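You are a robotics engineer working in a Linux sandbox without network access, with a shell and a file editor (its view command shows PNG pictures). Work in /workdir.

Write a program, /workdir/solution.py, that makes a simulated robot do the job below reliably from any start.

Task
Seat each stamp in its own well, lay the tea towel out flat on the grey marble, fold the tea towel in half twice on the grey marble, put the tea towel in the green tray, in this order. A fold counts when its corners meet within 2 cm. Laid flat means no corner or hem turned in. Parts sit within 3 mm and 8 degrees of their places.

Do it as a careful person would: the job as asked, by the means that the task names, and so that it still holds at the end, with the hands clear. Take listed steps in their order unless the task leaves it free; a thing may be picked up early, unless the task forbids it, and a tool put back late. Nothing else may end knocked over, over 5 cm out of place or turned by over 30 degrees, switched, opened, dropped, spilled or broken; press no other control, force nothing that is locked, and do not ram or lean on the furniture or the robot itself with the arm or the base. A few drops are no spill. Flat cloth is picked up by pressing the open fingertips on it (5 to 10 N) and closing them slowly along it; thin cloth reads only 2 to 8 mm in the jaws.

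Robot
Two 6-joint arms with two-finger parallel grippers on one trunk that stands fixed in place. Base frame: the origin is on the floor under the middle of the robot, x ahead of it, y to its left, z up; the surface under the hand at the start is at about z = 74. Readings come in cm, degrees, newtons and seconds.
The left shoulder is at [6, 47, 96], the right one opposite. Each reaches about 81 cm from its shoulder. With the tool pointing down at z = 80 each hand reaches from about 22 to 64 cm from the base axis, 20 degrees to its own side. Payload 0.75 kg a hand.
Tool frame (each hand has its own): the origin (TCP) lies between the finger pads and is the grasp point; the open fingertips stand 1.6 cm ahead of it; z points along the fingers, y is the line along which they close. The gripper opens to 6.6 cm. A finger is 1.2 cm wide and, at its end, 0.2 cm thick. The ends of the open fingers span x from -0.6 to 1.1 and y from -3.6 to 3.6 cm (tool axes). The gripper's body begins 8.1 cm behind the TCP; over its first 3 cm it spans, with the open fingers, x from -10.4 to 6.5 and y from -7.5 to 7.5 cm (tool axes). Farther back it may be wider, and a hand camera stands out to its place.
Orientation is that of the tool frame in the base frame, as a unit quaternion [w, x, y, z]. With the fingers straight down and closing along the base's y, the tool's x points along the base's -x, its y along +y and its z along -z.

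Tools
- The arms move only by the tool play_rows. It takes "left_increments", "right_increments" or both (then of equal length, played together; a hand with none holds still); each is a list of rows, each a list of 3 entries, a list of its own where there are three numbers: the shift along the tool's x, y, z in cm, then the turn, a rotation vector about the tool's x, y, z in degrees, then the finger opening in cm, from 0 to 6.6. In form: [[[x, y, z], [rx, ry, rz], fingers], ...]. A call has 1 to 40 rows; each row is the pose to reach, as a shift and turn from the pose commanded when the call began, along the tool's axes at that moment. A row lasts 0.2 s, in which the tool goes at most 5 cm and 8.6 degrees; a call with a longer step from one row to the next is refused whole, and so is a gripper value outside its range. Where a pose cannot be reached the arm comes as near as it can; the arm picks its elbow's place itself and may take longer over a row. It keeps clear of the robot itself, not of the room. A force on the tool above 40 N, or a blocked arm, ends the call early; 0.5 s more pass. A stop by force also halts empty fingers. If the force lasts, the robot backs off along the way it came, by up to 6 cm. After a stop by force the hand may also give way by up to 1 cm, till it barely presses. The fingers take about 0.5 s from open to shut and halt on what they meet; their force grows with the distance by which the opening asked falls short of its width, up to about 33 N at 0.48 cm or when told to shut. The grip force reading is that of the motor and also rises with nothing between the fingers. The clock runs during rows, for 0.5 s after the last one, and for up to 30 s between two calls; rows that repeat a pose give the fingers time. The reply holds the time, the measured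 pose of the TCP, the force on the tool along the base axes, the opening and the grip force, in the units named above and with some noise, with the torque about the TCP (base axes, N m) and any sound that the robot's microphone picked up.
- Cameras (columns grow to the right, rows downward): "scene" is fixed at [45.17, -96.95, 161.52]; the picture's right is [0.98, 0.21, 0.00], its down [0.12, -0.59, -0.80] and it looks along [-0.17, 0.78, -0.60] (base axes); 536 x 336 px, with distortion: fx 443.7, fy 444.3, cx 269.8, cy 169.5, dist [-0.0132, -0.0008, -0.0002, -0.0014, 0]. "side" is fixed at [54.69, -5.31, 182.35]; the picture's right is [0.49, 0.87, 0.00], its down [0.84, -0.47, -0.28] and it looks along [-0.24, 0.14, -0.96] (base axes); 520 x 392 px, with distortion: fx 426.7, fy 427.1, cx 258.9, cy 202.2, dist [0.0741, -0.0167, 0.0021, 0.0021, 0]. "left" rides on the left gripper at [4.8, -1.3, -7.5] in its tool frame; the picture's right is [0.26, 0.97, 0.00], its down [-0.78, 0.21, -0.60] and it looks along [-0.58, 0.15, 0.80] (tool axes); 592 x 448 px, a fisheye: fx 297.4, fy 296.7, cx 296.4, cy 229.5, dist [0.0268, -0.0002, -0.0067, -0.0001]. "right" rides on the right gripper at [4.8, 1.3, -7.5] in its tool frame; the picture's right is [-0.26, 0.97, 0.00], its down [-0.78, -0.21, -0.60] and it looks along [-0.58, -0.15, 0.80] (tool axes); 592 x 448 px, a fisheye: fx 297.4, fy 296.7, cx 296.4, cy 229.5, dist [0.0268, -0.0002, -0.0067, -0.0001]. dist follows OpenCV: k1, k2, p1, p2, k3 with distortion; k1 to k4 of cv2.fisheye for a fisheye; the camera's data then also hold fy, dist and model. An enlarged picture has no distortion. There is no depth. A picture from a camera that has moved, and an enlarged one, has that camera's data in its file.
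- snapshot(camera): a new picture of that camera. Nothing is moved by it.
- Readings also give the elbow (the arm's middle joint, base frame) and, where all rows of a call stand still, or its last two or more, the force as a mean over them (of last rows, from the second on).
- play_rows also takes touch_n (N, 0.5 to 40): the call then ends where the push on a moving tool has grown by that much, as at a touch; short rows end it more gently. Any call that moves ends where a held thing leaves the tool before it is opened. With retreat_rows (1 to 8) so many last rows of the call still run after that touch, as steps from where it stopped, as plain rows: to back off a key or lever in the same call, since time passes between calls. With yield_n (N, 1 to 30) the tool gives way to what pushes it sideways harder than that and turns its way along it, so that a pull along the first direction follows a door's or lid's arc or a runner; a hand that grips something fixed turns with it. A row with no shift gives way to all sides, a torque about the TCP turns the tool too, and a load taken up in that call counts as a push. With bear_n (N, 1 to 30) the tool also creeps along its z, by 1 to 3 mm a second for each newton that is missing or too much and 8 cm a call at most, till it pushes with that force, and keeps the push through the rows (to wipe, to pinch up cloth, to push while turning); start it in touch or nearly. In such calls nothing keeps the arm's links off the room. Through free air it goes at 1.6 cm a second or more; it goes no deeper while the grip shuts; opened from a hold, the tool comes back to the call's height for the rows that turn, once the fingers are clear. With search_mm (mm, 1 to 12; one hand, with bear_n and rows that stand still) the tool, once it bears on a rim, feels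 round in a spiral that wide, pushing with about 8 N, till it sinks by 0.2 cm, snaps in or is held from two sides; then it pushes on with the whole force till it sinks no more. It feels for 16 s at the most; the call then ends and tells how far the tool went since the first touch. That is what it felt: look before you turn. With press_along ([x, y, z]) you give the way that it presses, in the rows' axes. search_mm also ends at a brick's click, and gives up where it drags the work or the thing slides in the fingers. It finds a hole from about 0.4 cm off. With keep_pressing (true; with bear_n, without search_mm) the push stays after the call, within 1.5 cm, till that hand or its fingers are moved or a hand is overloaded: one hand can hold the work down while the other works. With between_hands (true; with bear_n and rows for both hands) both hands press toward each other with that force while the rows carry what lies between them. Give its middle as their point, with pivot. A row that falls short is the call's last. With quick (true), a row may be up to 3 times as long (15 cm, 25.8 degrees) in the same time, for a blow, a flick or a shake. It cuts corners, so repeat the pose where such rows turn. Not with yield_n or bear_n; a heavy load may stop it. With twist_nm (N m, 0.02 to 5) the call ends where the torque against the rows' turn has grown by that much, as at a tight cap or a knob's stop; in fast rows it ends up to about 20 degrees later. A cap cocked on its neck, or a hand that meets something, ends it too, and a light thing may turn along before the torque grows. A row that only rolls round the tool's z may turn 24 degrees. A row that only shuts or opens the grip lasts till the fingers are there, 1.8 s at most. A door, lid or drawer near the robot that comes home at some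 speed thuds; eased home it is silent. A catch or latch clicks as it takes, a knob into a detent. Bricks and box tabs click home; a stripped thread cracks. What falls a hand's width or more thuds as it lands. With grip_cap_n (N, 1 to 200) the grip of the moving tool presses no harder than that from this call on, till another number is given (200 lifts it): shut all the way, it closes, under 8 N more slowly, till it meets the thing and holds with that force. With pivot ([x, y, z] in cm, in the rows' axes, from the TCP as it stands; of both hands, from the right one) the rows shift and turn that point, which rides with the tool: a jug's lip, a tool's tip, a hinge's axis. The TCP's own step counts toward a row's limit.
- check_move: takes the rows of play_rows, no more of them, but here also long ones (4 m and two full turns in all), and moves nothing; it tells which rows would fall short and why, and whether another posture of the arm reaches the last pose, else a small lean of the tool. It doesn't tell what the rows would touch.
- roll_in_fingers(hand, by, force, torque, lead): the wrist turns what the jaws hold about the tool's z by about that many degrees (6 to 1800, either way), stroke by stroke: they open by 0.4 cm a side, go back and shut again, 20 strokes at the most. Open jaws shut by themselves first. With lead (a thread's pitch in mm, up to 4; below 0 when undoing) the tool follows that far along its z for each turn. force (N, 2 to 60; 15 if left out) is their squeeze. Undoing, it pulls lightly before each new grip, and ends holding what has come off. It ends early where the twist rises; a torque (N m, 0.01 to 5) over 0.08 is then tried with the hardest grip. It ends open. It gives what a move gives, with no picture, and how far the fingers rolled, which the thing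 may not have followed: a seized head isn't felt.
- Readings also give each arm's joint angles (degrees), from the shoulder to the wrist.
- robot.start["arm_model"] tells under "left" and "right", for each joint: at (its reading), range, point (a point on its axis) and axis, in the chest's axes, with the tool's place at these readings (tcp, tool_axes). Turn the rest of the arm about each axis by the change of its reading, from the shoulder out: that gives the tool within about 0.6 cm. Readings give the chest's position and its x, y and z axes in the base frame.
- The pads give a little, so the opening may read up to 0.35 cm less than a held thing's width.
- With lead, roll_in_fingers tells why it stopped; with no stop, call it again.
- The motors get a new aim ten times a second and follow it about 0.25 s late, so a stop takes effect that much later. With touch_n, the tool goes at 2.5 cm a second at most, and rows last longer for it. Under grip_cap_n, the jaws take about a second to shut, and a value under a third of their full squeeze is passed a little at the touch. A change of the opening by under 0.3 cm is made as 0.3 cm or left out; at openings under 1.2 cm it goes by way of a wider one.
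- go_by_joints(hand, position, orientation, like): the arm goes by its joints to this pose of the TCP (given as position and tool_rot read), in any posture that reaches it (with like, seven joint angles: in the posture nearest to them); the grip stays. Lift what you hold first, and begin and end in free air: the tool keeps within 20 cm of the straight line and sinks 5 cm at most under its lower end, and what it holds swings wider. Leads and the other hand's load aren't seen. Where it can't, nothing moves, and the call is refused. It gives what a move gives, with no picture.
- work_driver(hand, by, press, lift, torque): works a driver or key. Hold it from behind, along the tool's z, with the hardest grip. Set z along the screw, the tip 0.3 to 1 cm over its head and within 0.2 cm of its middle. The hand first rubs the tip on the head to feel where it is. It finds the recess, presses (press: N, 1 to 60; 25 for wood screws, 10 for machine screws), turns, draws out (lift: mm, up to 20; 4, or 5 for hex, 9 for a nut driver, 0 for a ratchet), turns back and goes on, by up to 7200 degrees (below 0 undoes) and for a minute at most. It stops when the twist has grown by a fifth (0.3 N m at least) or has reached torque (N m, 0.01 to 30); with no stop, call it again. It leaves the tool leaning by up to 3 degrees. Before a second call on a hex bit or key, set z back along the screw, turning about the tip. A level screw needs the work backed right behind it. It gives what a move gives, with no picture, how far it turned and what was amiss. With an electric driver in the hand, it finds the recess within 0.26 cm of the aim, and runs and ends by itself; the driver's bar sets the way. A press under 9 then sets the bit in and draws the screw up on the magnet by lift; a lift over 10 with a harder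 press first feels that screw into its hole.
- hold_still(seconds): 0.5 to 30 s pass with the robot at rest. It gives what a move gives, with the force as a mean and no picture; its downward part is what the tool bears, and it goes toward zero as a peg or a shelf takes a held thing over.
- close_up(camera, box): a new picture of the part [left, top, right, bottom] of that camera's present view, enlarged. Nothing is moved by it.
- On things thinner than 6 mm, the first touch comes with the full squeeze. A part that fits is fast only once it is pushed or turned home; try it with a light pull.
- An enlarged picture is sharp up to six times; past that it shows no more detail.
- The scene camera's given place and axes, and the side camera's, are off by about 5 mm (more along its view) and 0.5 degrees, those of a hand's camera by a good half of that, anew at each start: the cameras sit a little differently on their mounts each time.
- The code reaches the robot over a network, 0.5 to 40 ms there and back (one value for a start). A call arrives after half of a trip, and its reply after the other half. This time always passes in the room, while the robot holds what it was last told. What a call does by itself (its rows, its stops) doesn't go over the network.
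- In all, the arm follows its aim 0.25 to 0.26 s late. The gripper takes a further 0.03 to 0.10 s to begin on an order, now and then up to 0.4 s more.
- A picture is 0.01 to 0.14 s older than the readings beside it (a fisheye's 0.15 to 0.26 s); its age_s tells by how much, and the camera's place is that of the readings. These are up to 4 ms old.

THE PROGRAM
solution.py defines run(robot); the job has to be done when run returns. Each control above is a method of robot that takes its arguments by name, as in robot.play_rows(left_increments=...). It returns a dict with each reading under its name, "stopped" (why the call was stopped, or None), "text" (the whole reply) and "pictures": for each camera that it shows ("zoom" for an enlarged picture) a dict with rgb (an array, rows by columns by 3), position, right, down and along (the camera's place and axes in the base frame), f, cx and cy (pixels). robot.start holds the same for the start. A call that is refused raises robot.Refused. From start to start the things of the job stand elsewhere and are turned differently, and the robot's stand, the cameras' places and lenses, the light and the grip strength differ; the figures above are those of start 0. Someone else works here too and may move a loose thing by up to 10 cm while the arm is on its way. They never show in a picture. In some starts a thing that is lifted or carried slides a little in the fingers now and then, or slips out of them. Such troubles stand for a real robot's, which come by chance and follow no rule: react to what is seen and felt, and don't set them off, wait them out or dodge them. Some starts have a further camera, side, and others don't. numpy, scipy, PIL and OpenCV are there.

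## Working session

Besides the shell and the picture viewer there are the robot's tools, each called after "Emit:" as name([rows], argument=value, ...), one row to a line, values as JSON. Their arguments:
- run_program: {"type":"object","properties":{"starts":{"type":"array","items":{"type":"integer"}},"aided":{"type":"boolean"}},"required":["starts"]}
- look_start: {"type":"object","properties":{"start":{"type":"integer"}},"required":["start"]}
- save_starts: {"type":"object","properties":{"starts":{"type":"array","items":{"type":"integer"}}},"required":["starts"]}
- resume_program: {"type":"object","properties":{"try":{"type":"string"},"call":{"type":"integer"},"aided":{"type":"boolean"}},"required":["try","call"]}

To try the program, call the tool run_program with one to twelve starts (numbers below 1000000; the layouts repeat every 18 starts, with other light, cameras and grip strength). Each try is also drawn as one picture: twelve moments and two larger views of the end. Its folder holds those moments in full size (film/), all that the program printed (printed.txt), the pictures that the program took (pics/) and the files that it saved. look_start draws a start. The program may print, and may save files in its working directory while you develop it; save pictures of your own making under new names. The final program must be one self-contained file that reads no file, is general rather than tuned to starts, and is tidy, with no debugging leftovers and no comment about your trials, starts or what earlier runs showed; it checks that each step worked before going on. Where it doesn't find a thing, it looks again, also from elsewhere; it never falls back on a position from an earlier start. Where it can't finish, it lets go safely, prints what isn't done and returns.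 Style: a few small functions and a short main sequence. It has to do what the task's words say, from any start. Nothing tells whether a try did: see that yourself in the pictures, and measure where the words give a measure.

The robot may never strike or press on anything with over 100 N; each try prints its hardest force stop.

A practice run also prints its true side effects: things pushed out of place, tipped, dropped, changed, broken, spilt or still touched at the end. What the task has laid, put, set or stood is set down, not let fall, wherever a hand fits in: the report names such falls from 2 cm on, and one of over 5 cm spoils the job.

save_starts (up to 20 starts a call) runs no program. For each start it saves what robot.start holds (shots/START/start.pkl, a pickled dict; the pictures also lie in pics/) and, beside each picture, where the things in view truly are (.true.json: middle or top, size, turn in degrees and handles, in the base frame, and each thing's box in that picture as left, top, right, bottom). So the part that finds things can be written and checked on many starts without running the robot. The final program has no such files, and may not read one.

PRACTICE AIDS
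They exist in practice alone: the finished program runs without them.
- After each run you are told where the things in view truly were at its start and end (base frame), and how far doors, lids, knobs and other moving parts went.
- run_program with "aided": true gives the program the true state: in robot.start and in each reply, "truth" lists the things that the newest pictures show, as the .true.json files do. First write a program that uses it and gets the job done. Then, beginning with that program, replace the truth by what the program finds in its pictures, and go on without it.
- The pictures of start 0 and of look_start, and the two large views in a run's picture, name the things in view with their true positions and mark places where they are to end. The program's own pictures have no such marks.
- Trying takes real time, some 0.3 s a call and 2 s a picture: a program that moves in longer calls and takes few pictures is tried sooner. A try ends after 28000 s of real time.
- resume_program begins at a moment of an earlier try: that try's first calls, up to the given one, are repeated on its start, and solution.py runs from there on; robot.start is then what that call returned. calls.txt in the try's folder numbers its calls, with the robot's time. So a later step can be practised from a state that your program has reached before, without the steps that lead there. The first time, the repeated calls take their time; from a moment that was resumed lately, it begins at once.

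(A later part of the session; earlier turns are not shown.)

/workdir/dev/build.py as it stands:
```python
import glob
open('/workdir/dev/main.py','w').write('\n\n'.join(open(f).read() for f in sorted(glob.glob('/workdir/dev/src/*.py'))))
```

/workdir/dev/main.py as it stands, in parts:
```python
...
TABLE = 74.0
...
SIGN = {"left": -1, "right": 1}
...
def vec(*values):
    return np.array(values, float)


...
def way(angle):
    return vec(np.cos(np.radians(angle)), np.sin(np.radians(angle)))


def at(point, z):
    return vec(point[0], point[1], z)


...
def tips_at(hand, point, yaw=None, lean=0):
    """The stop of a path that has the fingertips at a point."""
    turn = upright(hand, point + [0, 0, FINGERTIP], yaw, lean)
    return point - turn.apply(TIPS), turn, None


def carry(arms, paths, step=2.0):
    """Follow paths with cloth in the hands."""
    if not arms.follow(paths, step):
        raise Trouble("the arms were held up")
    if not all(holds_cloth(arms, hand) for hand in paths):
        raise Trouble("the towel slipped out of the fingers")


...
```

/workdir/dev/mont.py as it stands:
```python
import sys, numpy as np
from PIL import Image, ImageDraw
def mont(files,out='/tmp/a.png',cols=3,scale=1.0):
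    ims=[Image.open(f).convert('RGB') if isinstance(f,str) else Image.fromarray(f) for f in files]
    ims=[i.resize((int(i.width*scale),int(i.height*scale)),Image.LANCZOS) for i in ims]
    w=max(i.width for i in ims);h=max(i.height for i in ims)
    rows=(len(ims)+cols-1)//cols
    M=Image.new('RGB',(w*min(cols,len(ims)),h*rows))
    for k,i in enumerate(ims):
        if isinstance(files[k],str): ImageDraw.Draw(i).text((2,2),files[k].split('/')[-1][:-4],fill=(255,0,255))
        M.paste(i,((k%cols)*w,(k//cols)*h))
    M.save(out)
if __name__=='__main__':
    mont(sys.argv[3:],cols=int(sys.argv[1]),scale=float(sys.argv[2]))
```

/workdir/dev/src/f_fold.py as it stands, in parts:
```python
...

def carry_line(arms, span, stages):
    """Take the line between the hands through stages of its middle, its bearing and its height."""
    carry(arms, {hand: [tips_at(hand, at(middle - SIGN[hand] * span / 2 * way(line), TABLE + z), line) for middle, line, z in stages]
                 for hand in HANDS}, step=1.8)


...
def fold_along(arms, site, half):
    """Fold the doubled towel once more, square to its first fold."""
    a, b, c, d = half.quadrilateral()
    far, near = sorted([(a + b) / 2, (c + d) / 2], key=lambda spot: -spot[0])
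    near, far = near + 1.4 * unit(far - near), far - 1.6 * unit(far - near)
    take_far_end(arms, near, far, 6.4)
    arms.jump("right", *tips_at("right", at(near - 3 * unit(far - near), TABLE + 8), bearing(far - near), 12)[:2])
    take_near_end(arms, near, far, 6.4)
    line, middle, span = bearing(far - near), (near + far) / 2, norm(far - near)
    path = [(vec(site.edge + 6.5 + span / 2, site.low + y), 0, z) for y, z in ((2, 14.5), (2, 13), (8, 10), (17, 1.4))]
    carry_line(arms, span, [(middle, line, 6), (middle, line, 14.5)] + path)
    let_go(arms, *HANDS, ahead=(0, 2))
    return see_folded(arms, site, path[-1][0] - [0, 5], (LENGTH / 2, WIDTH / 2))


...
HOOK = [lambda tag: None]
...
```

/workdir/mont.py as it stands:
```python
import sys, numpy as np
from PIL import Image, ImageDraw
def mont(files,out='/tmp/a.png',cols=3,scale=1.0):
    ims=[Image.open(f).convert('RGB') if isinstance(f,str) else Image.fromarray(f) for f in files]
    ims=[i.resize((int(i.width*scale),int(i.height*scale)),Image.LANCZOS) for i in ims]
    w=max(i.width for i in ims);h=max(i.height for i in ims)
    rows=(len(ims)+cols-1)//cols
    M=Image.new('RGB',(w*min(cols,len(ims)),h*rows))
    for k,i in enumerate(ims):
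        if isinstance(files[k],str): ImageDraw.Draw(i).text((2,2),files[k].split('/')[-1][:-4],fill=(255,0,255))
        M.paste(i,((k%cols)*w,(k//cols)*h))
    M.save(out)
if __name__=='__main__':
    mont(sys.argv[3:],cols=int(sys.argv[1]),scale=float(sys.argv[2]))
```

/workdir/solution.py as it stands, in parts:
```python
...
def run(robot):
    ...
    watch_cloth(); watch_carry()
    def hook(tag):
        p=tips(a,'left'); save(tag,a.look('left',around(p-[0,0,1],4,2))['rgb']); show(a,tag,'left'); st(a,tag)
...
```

```bash
cd /workdir; cat dev/src/a_core.py
```

```text
"""Seat the biscuit stamps, then spread, fold and put away the tea towel.

Lengths are in cm, angles in degrees, and places in the robot's base frame.
"""
import itertools
from collections import namedtuple

import cv2
import numpy as np
from scipy import ndimage
from scipy.optimize import least_squares, minimize
from scipy.spatial.transform import Rotation as Rot

TABLE = 74.0
HANDS = ("left", "right")
OTHER = {"left": "right", "right": "left"}
SIGN = {"left": -1, "right": 1}
SHOULDER = {"left": np.array([6.0, 47, 96]), "right": np.array([6.0, -47, 96])}
UPPER_ARM, FOREARM, HAND, CRANK = 30.58, 30.0, 19.97, 11.25
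LIMITS = np.array([[-175, 175], [-104, 70], [CRANK + 26, 178], [-175, 175], [-105, 126], [-175, 175]])
FINGERTIP = 1.65
OPEN = 6.6


class Trouble(Exception):
    """A step did not work out."""


# ---------------------------------------------------------------- geometry

def vec(*values):
    return np.array(values, float)


def unit(v):
    return np.asarray(v, float) / max(np.linalg.norm(v), 1e-9)


def norm(v):
    return np.linalg.norm(v, axis=-1)


def wrap(angle, period=360):
    return (angle + period / 2) % period - period / 2


def bearing(v):
    return np.degrees(np.arctan2(v[1], v[0]))


def way(angle):
    return vec(np.cos(np.radians(angle)), np.sin(np.radians(angle)))


def at(point, z):
    return vec(point[0], point[1], z)


def rz(angle):
    return Rot.from_rotvec([0, 0, np.radians(angle)])


def ry(angle):
    return Rot.from_rotvec([0, np.radians(angle), 0])


def tool(yaw, lean=0, toward=None):
    """Fingers down with the camera looking along yaw, then tipped by lean to point toward a bearing."""
    toward = yaw if toward is None else toward
    return rz(toward) * ry(-lean) * rz(yaw - toward) * ry(180)


def heading(hand, point):
    return bearing(np.asarray(point)[:2] - SHOULDER[hand][:2])


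def forward(hand, q):
    """Pose of the tool for six joint angles."""
    s = SIGN[hand]
    base = rz(s * q[0])
    fore = base * ry(q[1] + q[2])
    turn = fore * rz(s * q[3]) * ry(q[4]) * rz(s * q[5])
    elbow = SHOULDER[hand] + (base * ry(q[1] + CRANK)).apply([0, 0, UPPER_ARM])
    return elbow + fore.apply([0, 0, FOREARM]) + turn.apply([0, 0, HAND]), turn


def inverse(hand, point, turn, near=None):
    """Joint angles for a pose of the tool, with the wrist as near to a given posture as it can be."""
    s = SIGN[hand]
    wrist = point - turn.apply([0, 0, HAND]) - SHOULDER[hand]
    span, swing = norm(wrist), bearing(wrist)
    tip = np.degrees(np.arctan2(norm(wrist[:2]), wrist[2]))
    inner, outer = (np.degrees(np.arccos(np.clip((a * a + span * span - b * b) / (2 * a * span), -1, 1)))
                    for a, b in ((UPPER_ARM, FOREARM), (FOREARM, UPPER_ARM)))
    rest = (rz(swing) * ry(tip + outer)).inv() * turn
    along = rest.apply([0, 0, 1])
    roll, bend = bearing(along), np.degrees(np.arccos(np.clip(along[2], -1, 1)))
    postures = []
    for r, b in ((roll, bend), (wrap(roll + 180), -bend)):
        spin = bearing(((rz(r) * ry(b)).inv() * rest).apply([1, 0, 0]))
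        postures.append(vec(s * swing, tip - inner - CRANK, inner + outer + CRANK, s * r, b, s * spin))
    return min(postures, key=lambda q: abs(q[3]) if near is None else np.abs(q - near)[3:].sum())


def room(hand, point, turn):
    """How many degrees the tightest joint has left at this pose."""
    q = inverse(hand, point, turn)
    return min((q - LIMITS[:, 0]).min(), (LIMITS[:, 1] - q).min())


def upright(hand, point, yaw=None, least=0):
    """The most upright turn of the tool with which the hand reaches the point."""
    toward = heading(hand, point)
    turns = [tool(toward if yaw is None else yaw, lean, toward) for lean in np.arange(least, 120, 2)]
    return next((turn for turn in turns if room(hand, point, turn) >= 5), turns[0])


def droop(q, sense):
    """How far short of their commands friction and weight leave joints that last moved in this sense."""
    levers = np.sin(np.radians([q[1] + CRANK, q[1] + q[2], q[1] + q[2] + q[4]]))
    rising = vec(-0.16, 0.7 * levers[0] - 0.2, -0.15, -0.06, -0.15, -0.22)
    falling = vec(0.16, 0.25 + levers @ [1.65, 1.2, 0.3], 0.75, 0.06, 0.3, 0.22)
    return (rising + falling + sense * (rising - falling)) / 2


# ---------------------------------------------------------------- the robot

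class Arms:
    """The robot, driven by the true poses of its tools rather than by the motors' readings."""

    def __init__(self, robot):
        self.robot, self.read = robot, dict(robot.start)
        self.error = {h: np.zeros(12) for h in HANDS}
        self.grip = {h: OPEN for h in HANDS}
        self.sense = {h: np.zeros(6) for h in HANDS}
        self.sent, self.aim, self.moving = {}, {}, False
        for hand in HANDS:
            self.forget_aim(hand)

    def motor_pose(self, hand):
        w, x, y, z = self.read[hand + "_tool_rot"]
        return vec(*self.read[hand + "_position"]), Rot.from_quat([x, y, z, w])

    def motor_joints(self, hand):
        return inverse(hand, *self.motor_pose(hand), np.delete(self.read[hand + "_joint angles"], 2))

    def joints(self, hand):
        return self.motor_joints(hand) + self.error[hand][:6]

    def pose(self, hand):
        return forward(hand, self.joints(hand))

    def goal(self, hand):
        return forward(hand, self.aim[hand])

    def gap(self, hand):
        return self.read[hand + "_finger_gap"]

    def forget_aim(self, hand):
        """The robot has dropped its command for the place where the hand now is."""
        self.sent[hand], self.aim[hand] = self.motor_joints(hand), self.joints(hand)

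    def recover_aim(self, hand):
        """Tell the robot's present command from where the hand hangs after a move through free air."""
        self.aim[hand] = self.joints(hand)
        self.sent[hand] = self.motor_joints(hand) - droop(self.aim[hand], self.sense[hand])

    def call(self, control, **arguments):
        reply = getattr(self.robot, control)(**arguments)
        self.read.update(reply)
        self.moving = control != "hold_still"
        return reply

    def wait(self, seconds=0.5):
        self.call("hold_still", seconds=seconds)

    def command(self, hand, q, before):
        """Motor angles that bring the joints from before to q."""
        change = q - before
        self.sense[hand] = np.where(np.abs(change) > 0.02, np.sign(change), self.sense[hand])
        return q - self.error[hand][:6] - droop(q, self.sense[hand])

    def send(self, rows, **options):
        """Play rows of motor angles and opening. False if the robot stopped early."""
        table = {h: np.vstack([np.r_[self.sent[h], self.grip[h]], rows[h]]) for h in rows}
        parts = 1
        for hand, t in table.items():
            poses = [forward(hand, q) for q in t]
            steps = [max(norm(b[0] - a[0]) / 4.4, np.degrees((a[1].inv() * b[1]).magnitude()) / 7.6) for a, b in zip(poses, poses[1:])]
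            parts = np.maximum(parts, np.maximum(steps, np.abs(np.diff(t, axis=0)).max(1) / 15))
        ticks = np.r_[0, np.cumsum(np.ceil(parts))]
        for first in np.arange(0, ticks[-1], 40):
            now = np.arange(first + 1, min(first + 40, ticks[-1]) + 1)
            increments = {}
            for hand, t in table.items():
                origin, axes = forward(hand, self.sent[hand])
                increments[hand + "_increments"] = played = []
                for row in np.transpose([np.interp(now, ticks, column) for column in t.T]):
                    point, turn = forward(hand, row)
                    played.append([axes.inv().apply(point - origin).tolist(),
                                   np.degrees((axes.inv() * turn).as_rotvec()).tolist(), float(np.clip(row[6], 0, OPEN))])
                self.sent[hand], self.grip[hand] = row[:6], row[6]
            reply = self.call("play_rows", **increments, **options)
            cut = bool(reply["stopped"]) or "out of reach" in reply["text"]
            if cut or "bear_n" in options:
                for hand in rows:
                    self.forget_aim(hand)
            if cut:
                return False
        return True

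    def follow(self, paths, step=2.5, **options):
        """Take the hands together along straight lines through (point, turn, opening); None keeps a value."""
        last = {h: (*self.goal(h), self.grip[h]) for h in paths}
        rows = {h: [] for h in paths}
        for stage in zip(*paths.values()):
            ends = {h: [old if new is None else new for new, old in zip(stop, last[h])] for h, stop in zip(paths, stage)}
            swings = {h: (last[h][1].inv() * ends[h][1]).as_rotvec() for h in paths}
            count = int(np.ceil(max(max(norm(ends[h][0] - last[h][0]) / step, np.degrees(norm(swings[h])) / 7, 0.5)
                                    for h in paths)))
            for hand, share in itertools.product(paths, np.arange(1, count + 1) / count):
                (p0, turn, g0), (p1, _, g1) = last[hand], ends[hand]
                q = inverse(hand, p0 + share * (p1 - p0), turn * Rot.from_rotvec(share * swings[hand]), self.aim[hand])
                rows[hand].append(np.r_[self.command(hand, q, self.aim[hand]), g0 + share * (g1 - g0)])
                self.aim[hand] = q
            last = ends
        return self.send(rows, **options)

    def move(self, hand, point=None, turn=None, grip=None, **options):
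        return self.follow({hand: [(point, turn, grip)]}, **options)

    def shift(self, hand, by, **options):
        return self.move(hand, self.goal(hand)[0] + by, **options)

    def fingers(self, hand, *openings, **options):
        return self.send({hand: [np.r_[self.sent[hand], g] for g in openings]}, **options)

    def jump(self, hand, point, turn):
        """Go through free air by the joints, which also changes the arm's posture where needed."""
        q = inverse(hand, point, turn)
        motors = self.command(hand, q, self.joints(hand))
        position, axes = forward(hand, motors)
        try:
            reply = self.call("go_by_joints", hand=hand, position=position.tolist(),
                              orientation=np.roll(axes.as_quat(), 1).tolist(), like=np.insert(motors, 2, 0).tolist())
        except self.robot.Refused:
            return self.move(hand, point, turn)
        self.sent[hand], self.aim[hand] = motors, q
        if reply["stopped"]:
            self.forget_aim(hand)
        return not reply["stopped"]

    def sink(self, hand, point, give=0.55):
        """Go down to a point in stages. False if the hand is held up on the way."""
        start = self.goal(hand)[0]
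        stages = max(1, int(np.ceil(norm(point - start) / 1.8)))
        for share in np.arange(1, stages + 1) / stages:
            if not self.move(hand, start + share * (point - start), step=0.7) or self.pose(hand)[0][2] > self.goal(hand)[0][2] + give:
                return False
        return True

    def lower_onto(self, hand, point, turn, within=0.05, tries=3):
        """Come down to a point from just above it, anew and corrected until the hand is really there."""
        aim, back = point, at(0.6 * way(heading(hand, point) + 135), 1.6)
        for _ in range(tries):
            if not self.follow({hand: [(aim + back, turn, None), (aim + back / 3, None, None), (aim, None, None)]}, step=0.9):
                return False
            miss = point - self.pose(hand)[0]
            if norm(miss * [1, 1, 0.2]) < within:
                break
            aim = aim + 0.8 * miss
        return True

    def park(self, hand):
        point = vec(26, -58 * SIGN[hand], 104)
        self.jump(hand, point, upright(hand, point))

    def look(self, hand, around=None):
        """A picture from a hand's camera, with its true place; enlarged to the given points, if any."""
        if self.moving:
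            self.wait()
        if around is None:
            picture = self.robot.snapshot(camera=hand)["pictures"][hand]
        else:
            spots = project(self.camera(hand), around)
            size = vec(*self.robot.start["pictures"][hand]["rgb"].shape[1::-1])
            box = np.r_[np.clip(spots.min(0), 0, size - 40), np.clip(spots.max(0), 40, size)]
            picture = self.robot.close_up(camera=hand, box=box.tolist())["pictures"]["zoom"]
        return corrected(dict(picture, rgb=brightened(picture["rgb"])), hand, self.motor_joints(hand), self.error[hand])

    def camera(self, hand):
        """Where the hand's camera now is, without taking a picture."""
        first = Arms(self.robot).motor_pose(hand)
        picture = carried(self.robot.start["pictures"][hand], first, self.motor_pose(hand))
        return corrected(picture, hand, self.motor_joints(hand), self.error[hand])


# ---------------------------------------------------------------- cameras

def brightened(rgb):
    """The picture as it is, or smoothed and scaled up if the camera gave it far too little light."""
    level = np.percentile(rgb, 75)
    return rgb if level > 70 else np.uint8(np.minimum(cv2.GaussianBlur(np.float32(rgb), (0, 0), 1) * 160 / max(level, 1), 255))


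def carried(camera, old, new):
    """The camera after the frame that it rides on has gone from one pose to another."""
    turn = new[1] * old[1].inv()
    axes = {name: turn.apply(vec(*camera[name])) for name in ("right", "down", "along")}
    return dict(camera, position=new[0] + turn.apply(camera["position"] - old[0]), **axes)


def corrected(camera, hand, q, error):
    """A hand camera's true place, given the errors of the six joints and of its mount."""
    point, turn = forward(hand, q + error[:6])
    true = point + turn.apply(error[6:9]), turn * Rot.from_rotvec(np.radians(error[9:]))
    return carried(camera, forward(hand, q), true)


def project(camera, points):
    """Pixels at which points show."""
    offset = np.asarray(points, float) - camera["position"]
    x, y, z = (offset @ camera[name] for name in ("right", "down", "along"))
    k = camera.get("dist")
    if camera.get("model") == "fisheye":
        r = np.hypot(x, y) + 1e-9
        t = np.minimum(np.arctan2(r, z), 1.4)
        bent = t * np.polyval([*k[::-1], 1], t * t) / r
        u, v = x * bent, y * bent
    else:
        u, v = x / np.maximum(z, 1e-3), y / np.maximum(z, 1e-3)
        if k is not None:
            r2 = np.minimum(u * u + v * v, 1)
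            g = np.polyval([k[4], k[1], k[0], 1], r2)
            u, v = u * g + 2 * k[2] * u * v + k[3] * (r2 + 2 * u * u), v * g + k[2] * (r2 + 2 * v * v) + 2 * k[3] * u * v
    return np.stack([camera["f"] * u + camera["cx"], camera.get("fy", camera["f"]) * v + camera["cy"]], -1)


def grid(low, high, z, scale):
    """Points of a level plane: rows run along x and columns along y, scale to the cm."""
    x, y = np.meshgrid(np.arange(low[0], high[0], 1 / scale), np.arange(low[1], high[1], 1 / scale), indexing="ij")
    return np.dstack([x, y, np.full_like(x, z)])


def redraw(camera, points):
    """The colours that the picture shows at a grid of points; black outside of it."""
    spots = project(camera, points).astype(np.float32)
    return cv2.remap(np.asarray(camera["rgb"]), spots[..., 0], spots[..., 1], cv2.INTER_LINEAR)


def blueness(rgb):
    return np.log((rgb[..., 2] + 8.0) / (rgb[..., 0] + 8.0))


# ---------------------------------------------------------------- calibration

CALIBRATION_VIEWS = [(32, 4, 93, 0, 0), (42, 10, 94, 85, 0), (50, 5, 96, 0, 30),
                     (44, 9, 90, -85, 10), (36, 12, 101, 40, 0), (46, 0, 92, -40, 20)]


def table_marks(picture):
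    """Distinct spots in the grain of the worktop: their places and their looks."""
    centre = picture["position"]
    points = grid(centre - 30, centre + 30, TABLE, 8)
    rgb = redraw(picture, points)
    grey = np.log(rgb.mean(2, dtype=np.float32) + 10)
    grain = np.uint8(np.clip(128 + 700 * (cv2.GaussianBlur(grey, (0, 0), 1) - cv2.GaussianBlur(grey, (0, 0), 10)), 0, 255))
    plain = (rgb.min(2) > 40) & (np.abs(blueness(rgb)) < 0.7) & (norm((points - centre)[..., :2]) < 1.7 * (centre[2] - TABLE))
    sift = cv2.SIFT_create(1500, contrastThreshold=0.015)
    found = sift.detect(grain, cv2.erode(np.uint8(plain), np.ones((13, 13))))
    marks, looks = sift.compute(grain, [cv2.KeyPoint(*spot, size, 0, 0, octave)
                                        for spot, size, octave in {(m.pt, m.size, m.octave) for m in found}])
    return points[0, 0] + np.reshape([[m.pt[1] / 8, m.pt[0] / 8, 0] for m in marks], (-1, 3)), looks


def same_marks(first, second):
    """Places of the marks that two pictures share."""
    (here, a), (there, b) = first, second
    if min(len(here), len(there)) < 5:
        return here[:0], there[:0]
    unlike = (a * a).sum(1)[:, None] + (b * b).sum(1) - 2 * a @ b.T
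    unlike[norm(here[:, None] - there) > 7] = 1e9
    best, two = unlike.argmin(1), np.partition(unlike, 1, axis=1)
    sure = (two[:, 0] < 0.55 * two[:, 1]) & (two[:, 1] < 1e9) & (unlike.argmin(0)[best] == np.arange(len(best)))
    return here[sure], there[best[sure]]


def fit_errors(views):
    """Joint and mount errors of both arms that make all views agree, and how many marks then do."""
    pairs = [(i, j, *same_marks(views[i][3], views[j][3])) for i, j in itertools.combinations(range(len(views)), 2)]
    spread = np.tile([1.5, 1, 1, 4, 2, 4] + [0.3] * 6, 2)

    def misses(errors):
        seen = [(picture, corrected(picture, hand, q, errors.reshape(2, 12)[HANDS.index(hand)])) for hand, q, picture, _ in views]
        turns = [np.linalg.solve(*([c["right"], c["down"], c["along"]] for c in pair)) for pair in seen]

        def on_table(i, marks):
            rays, eye = (marks - seen[i][0]["position"]) @ turns[i], seen[i][1]["position"]
            return eye[:2] + rays[:, :2] * (TABLE - eye[2]) / rays[:, 2:]
        return np.vstack([on_table(i, a) - on_table(j, b) for i, j, a, b in pairs])

    errors = np.zeros(24)
    for tolerance in (3, 1.5, 0.7, 0.3, 0.15, 0.1, 0.1):
        trust = 1 / np.sqrt(1 + (norm(misses(errors)) / tolerance) ** 2)[:, None]
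        errors = least_squares(lambda e: np.r_[(trust * misses(e)).ravel(), 0.3 * e / spread], errors, max_nfev=3).x
    return errors.reshape(2, 12), int((norm(misses(errors)) < 0.25).sum())


def calibrate(arms):
    """Learn how the tools truly stand, from views of the worktop in varied postures."""
    views = []
    arms.park("right")
    for extra in (0, 8):
        for hand in HANDS:
            for x, y, z, spin, lean in CALIBRATION_VIEWS:
                point = vec(x, -SIGN[hand] * (y + extra) + 8, z + extra / 2)
                arms.jump(hand, point, upright(hand, point, heading(hand, point) + spin, lean))
                picture = arms.look(hand)
                views.append((hand, arms.motor_joints(hand), picture, table_marks(picture)))
            arms.park(hand)
        errors, agreeing = fit_errors(views)
        if agreeing > 300:
            arms.error = dict(zip(HANDS, errors))
            for hand in HANDS:
                arms.aim[hand] = arms.joints(hand)
            return [corrected(picture, hand, q, arms.error[hand]) for hand, q, picture, _ in views]
    raise Trouble("the hand cameras could not be calibrated")
```

```bash
cd /workdir; cat runs/068_start5/log.txt; ls runs/068_start5/dbg runs/068_start5/film; cat runs/068_start5/calls.txt | tail -20 | cut -c1-200
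```

```text
resumed /workdir/runs/054_start5/cp_half.pkl
VARIANT 0 07:46:10
    start [[25.5,-8.3,74.1],[25.7,-7.9,74.1],[26.5,23.4,74.6],[26.3,22.9,74.8]] 75.3 MAX 31.7 01/23 0.4 0.6 03/12 31.2 31.3
[318s/33] pinch left spot [46.   7.3] miss [ 0.4 -0.   0.1] lean 1 w 6.4 gap 0.3 nearest c3 23.6
[338s/111] pinch right spot [28.2  7.6] miss [0.  0.4 0.4] lean 8 w 6.4 gap 0.43 nearest c3 11.4
[340s/117] lift right True [0.43] [[25.8,-4.6,74.1],[26.1,-4.2,74.1],[26.8,20.0,74.9],[26.2,18.7,74.3]] 0.41 top 79.7
   note: 343.1 play_rows ['left hand out of reach, approached as far as the arm can: row 15 (row 15: the arm would meet the other arm; short by 1.0 cm and 2.0 degrees)']
FAILED Trouble('the arms were held up')
runs/068_start5/film:
00_304s.png
01_304s.png
02_322s.png
03_322s.png
04_322s.png
05_322s.png
06_340s.png
07_340s.png
08_340s.png
09_340s.png
10_343s.png
11_343s.png
176 304.0 s hold_still
177 304.0 s close_up
178 305.1 s hold_still
179 306.8 s go_by_joints
180 310.1 s play_rows
181 311.2 s play_rows
182 312.4 s play_rows
183 313.5 s play_rows
184 315.0 s play_rows
185 318.1 s play_rows
186 319.0 s play_rows
187 321.7 s go_by_joints
188 326.2 s play_rows
189 327.3 s play_rows
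190 328.5 s play_rows
191 329.6 s play_rows
192 331.1 s play_rows
193 338.2 s play_rows
194 339.6 s play_rows
195 343.1 s play_rowsls: cannot access 'runs/068_start5/dbg': No such file or directory
```

View /workdir/runs/068_start5/film.png

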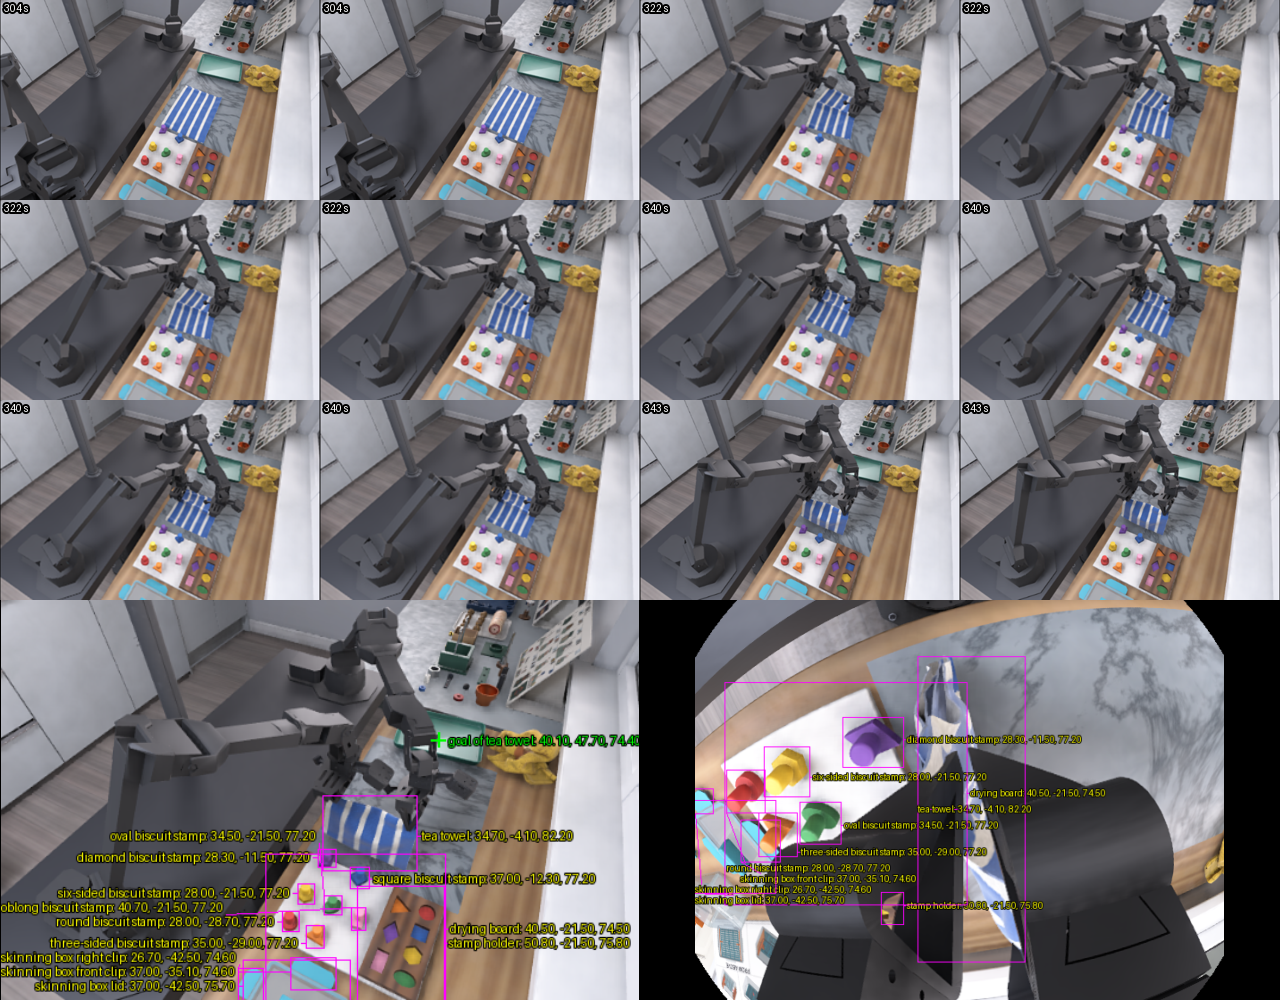

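```bash
cd /workdir; python3 - <<'E'
import re
p='dev/src/f_fold.py'; s=open(p).read()
s=s.replace('''def carry_line(arms, span, stages):
    """Take the line between the hands through stages of its middle, its bearing and its height."""
    carry(arms, {hand: [tips_at(hand, at(middle - SIGN[hand] * span / 2 * way(line), TABLE + z), line) for middle, line, z in stages]''','''def carry_line(arms, span, stages, lean=0):
    """Take the line between the hands through stages of its middle, its bearing and its height."""
    carry(arms, {hand: [tips_at(hand, at(middle - SIGN[hand] * span / 2 * way(line), TABLE + z), line, lean) for middle, line, z in stages]''')
s=s.replace('''    path = [(vec(site.edge + 6.5 + span / 2, site.low + y), 0, z) for y, z in ((2, 14.5), (2, 13), (8, 10), (17, 1.4))]
    carry_line(arms, span, [(middle, line, 6), (middle, line, 14.5)] + path)''','''    HOOK[0]("held")
    path = [(vec(site.edge + 7 + span / 2, max(site.low + 2, -3) + y), 0, z) for y, z in ((0, 14.5), (0, 13), (6, 10), (15, 1.4))]
    carry_line(arms, span, [(middle, line, 6), (middle, line, 14.5)] + path, 14)''')
open(p,'w').write(s)
E
python3 dev/build.py; rm -f runs/057*/cp_packet.pkl; sed -i "s/r068/r069/; s/    def hook(tag):/    def hook(tag):\n        if tag=='held': print('held call',NC[0]); return/" solution.py; cat solution.py
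```

```text
import sys,re; sys.path.insert(0,'/workdir/dev')
from dbg import *
def run(robot):
    a,cp=begin(robot); site=cp['site']; seen=cp['seen']; v=variant('r069')
    watch_cloth(); watch_carry()
    def hook(tag):
        if tag=='held': print('held call',NC[0]); return
        p=tips(a,'left'); save(tag,a.look('left',around(p-[0,0,1],4,2))['rgb']); show(a,tag,'left'); st(a,tag)
    main.HOOK[0]=hook
    try:
        st(a,'start')
        if cp['tag']=='half':
            seen=main.fold_along(a,site,seen); checkpoint(a,'packet',site=site,seen=seen)
        main.put_in_tray(a,site,seen); st(a,'end')
    except (Trouble,robot.Refused) as e:
        print('FAILED',repr(e))
    except Exception:
        import traceback; print(traceback.format_exc())
```

Emit:
resume_program(try="054_start5", call=178, aided=true)

```text
start 5: the program ran to its end; ended at 387 s after 40 calls; force stops 1, the hardest at 40 N; side effects: none; picture: runs/069_start5/film.png
truly, at the start (base frame, cm): round biscuit stamp middle [28.0, -28.7, 77.2], turned -90.0 degrees; square biscuit stamp middle [37.0, -12.3, 77.2], turned -32.0 degrees; six-sided biscuit stamp middle [28.0, -21.5, 77.2], turned -75.0 degrees; oval biscuit stamp middle [34.5, -21.5, 77.2], turned -40.0 degrees; three-sided biscuit stamp middle [35.0, -29.0, 77.2], turned -125.0 degrees; diamond biscuit stamp middle [28.3, -11.5, 77.2], turned 63.0 degrees; oblong biscuit stamp middle [40.7, -21.5, 77.2], turned -80.0 degrees; tea towel middle [40.1, 14.5, 75.9], its own corners [[42.6, 0.1, 74.1], [46.3, 14.8, 74.1], [33.3, 25.6, 74.1], [31.4, 11.6, 74.2]], 23% lying open; grey marble top [41.0, 15.0, 74.0], turned -90.0 degrees; towel tray top [40.1, 47.7, 74.4], turned -83.0 degrees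; drying board middle [40.5, -21.5, 74.5], turned -90.0 degrees; stamp holder middle [50.8, -21.5, 75.8], turned -90.0 degrees; skinning box front clip middle [37.0, -35.1, 74.6], turned to 0.0 degrees (shut 0.0, open 90.0); green tray middle [40.1, 47.7, 75.1], turned -83.0 degrees; skinning box lid middle [37.0, -42.5, 75.7], turned -180.0 degrees; skinning box right clip middle [26.7, -42.5, 74.6], turned to 0.0 degrees (shut 0.0, open 90.0)
truly, at the end (base frame, cm): round biscuit stamp middle [28.0, -28.7, 77.2], turned -90.0 degrees; square biscuit stamp middle [37.0, -12.3, 77.2], turned -32.0 degrees; six-sided biscuit stamp middle [28.0, -21.5, 77.2], turned -75.0 degrees; oval biscuit stamp middle [34.5, -21.5, 77.2], turned -40.0 degrees; three-sided biscuit stamp middle [35.0, -29.0, 77.2], turned -125.0 degrees; diamond biscuit stamp middle [28.3, -11.5, 77.2], turned 63.0 degrees; oblong biscuit stamp middle [40.7, -21.5, 77.2], turned -80.0 degrees; tea towel middle [39.5, 47.5, 74.7], its own corners [[30.2, 38.5, 74.9], [30.5, 38.4, 74.7], [29.9, 38.4, 74.5], [29.6, 39.6, 74.6]], 26% lying open; grey marble top [41.0, 15.0, 74.0], turned -90.0 degrees; towel tray top [40.1, 47.7, 74.4], turned -83.0 degrees; grid middle [30.5, -64.0, 76.4], turned -90.0 degrees; skinning box back clip middle [37.0, -49.8, 74.6], turned to 0.0 degrees (shut 0.0, open 90.0); skinning box right clip middle [26.7, -42.5, 74.6], turned to 0.0 degrees (shut 0.0, open 90.0); skinning box middle [46.0, -64.0, 77.5], turned -90.0 degrees; skinning box lid middle [37.0, -42.5, 75.7], turned -180.0 degrees; skinning box front clip middle [37.0, -35.1, 74.6], turned to 0.0 degrees (shut 0.0, open 90.0)
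truly, parts that move: skinning box front clip turns from 0 (shut) to 90 (open) degrees: 0 at the start, 0 to 0 on the way, 0 at the end; skinning box right clip turns from 0 (shut) to 90 (open) degrees: 0 at the start, 0 to 0 on the way, 0 at the end; skinning box back clip turns from 0 (shut) to 90 (open) degrees: 0 at the start, 0 to 0 on the way, 0 at the end
```

```bash
cd /workdir; cat runs/069_start5/log.txt; ls runs/069_start5/dbg; python3 dev/mont.py 3 0.7 runs/069_start5/dbg/*.jpg
```

```text
resumed /workdir/runs/054_start5/cp_half.pkl
VARIANT 0 08:06:33
    start [[25.5,-8.3,74.1],[25.7,-7.9,74.1],[26.5,23.4,74.6],[26.3,22.9,74.8]] 75.3 MAX 31.7 01/23 0.4 0.6 03/12 31.2 31.3
[322s/57] pinch left spot [46.   7.3] miss [ 0.4 -0.   0.1] lean 1 w 6.4 gap 0.46 nearest c3 23.6
[342s/200] pinch right spot [28.2  7.6] miss [0.1 0.4 0.4] lean 8 w 6.4 gap 0.43 nearest c3 11.4
[344s/209] lift right True [0.41] [[25.8,-4.5,74.1],[26.0,-4.1,74.1],[26.8,19.9,74.9],[26.1,18.7,74.3]] 0.41 top 79.6
held call 194
     carried [([43.7, 12.2, 76.4], 0.43), ([26.4, 11.5, 77.0], 0.43)] [[23.8,-1.0,74.2],[24.3,-0.9,74.1],[23.6,-0.6,74.1],[23.5,1.8,74.1]]
[354s/262] let_go left right [[23.9,-1.1,74.2],[24.4,-1.0,74.1],[23.7,-0.7,74.1],[23.5,1.5,74.1]] 0.26 top 75.7
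[361s/274] see_folded sides [19.94 15.15 21.19 15.5 ] misfit 1.87 [[23.9,-1.1,74.2],[24.4,-1.0,74.1],[23.7,-0.7,74.1],[23.5,1.5,74.1]] 0.26 top 75.7 MAX 2.7 01/23 0.5 2.2 03/12 2.6 0.8
CHECKPOINT packet call 203 time 361.8
   note: 368.1 play_rows ['stopped in row 10 (left hand): the force on the tool passed its limit at 40 N (the readings are from after the stop); the commanded pose is now the measured one']
[369.1s/289s] under left at [35.98 13.81 76.6 ] off [0.   0.01 0.  ] F[3.0, -3.6, -1.5] gap 3.59 q[ 34  33 118  86  34 -44]
    under [[23.9,-1.1,74.2],[24.4,-1.0,74.1],[23.7,-0.7,74.1],[23.5,1.5,74.1]] 75.7 MAX 2.7 01/23 0.5 2.2 03/12 2.6 0.8
[371.9s/303s] shut left at [35.56 13.16 76.39] off [ 0.31 -0.06  0.83] F[-2.4, -0.2, 5.1] gap 0.35 q[ 35  34 118  90  33 -48]
    shut [[23.9,-1.4,74.3],[24.3,-1.3,74.1],[23.6,-1.0,74.1],[23.4,1.2,74.1]] 76.2 MAX 2.7 01/23 0.5 2.2 03/12 2.7 0.8
[373s/309] lift left True [0.32] [[24.1,-1.0,74.3],[24.5,-1.0,74.2],[23.7,-0.7,74.1],[23.5,1.6,74.1]] 0.24 top 78.7
     carried [([38.9, 54.5, 77.6], 0.32)] [[30.2,38.5,74.9],[30.6,38.4,74.7],[30.0,38.3,74.5],[29.6,39.6,74.6]]
    end [[30.2,38.5,74.9],[30.5,38.4,74.7],[29.9,38.4,74.5],[29.6,39.6,74.6]] 75.8 MAX 1.5 01/23 0.4 1.2 03/12 1.3 0.6
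001.pkl
001_see_folded.jpg
002_under.jpg
003_shut.jpg
004.pkl
004_put_in_tray.jpg
```

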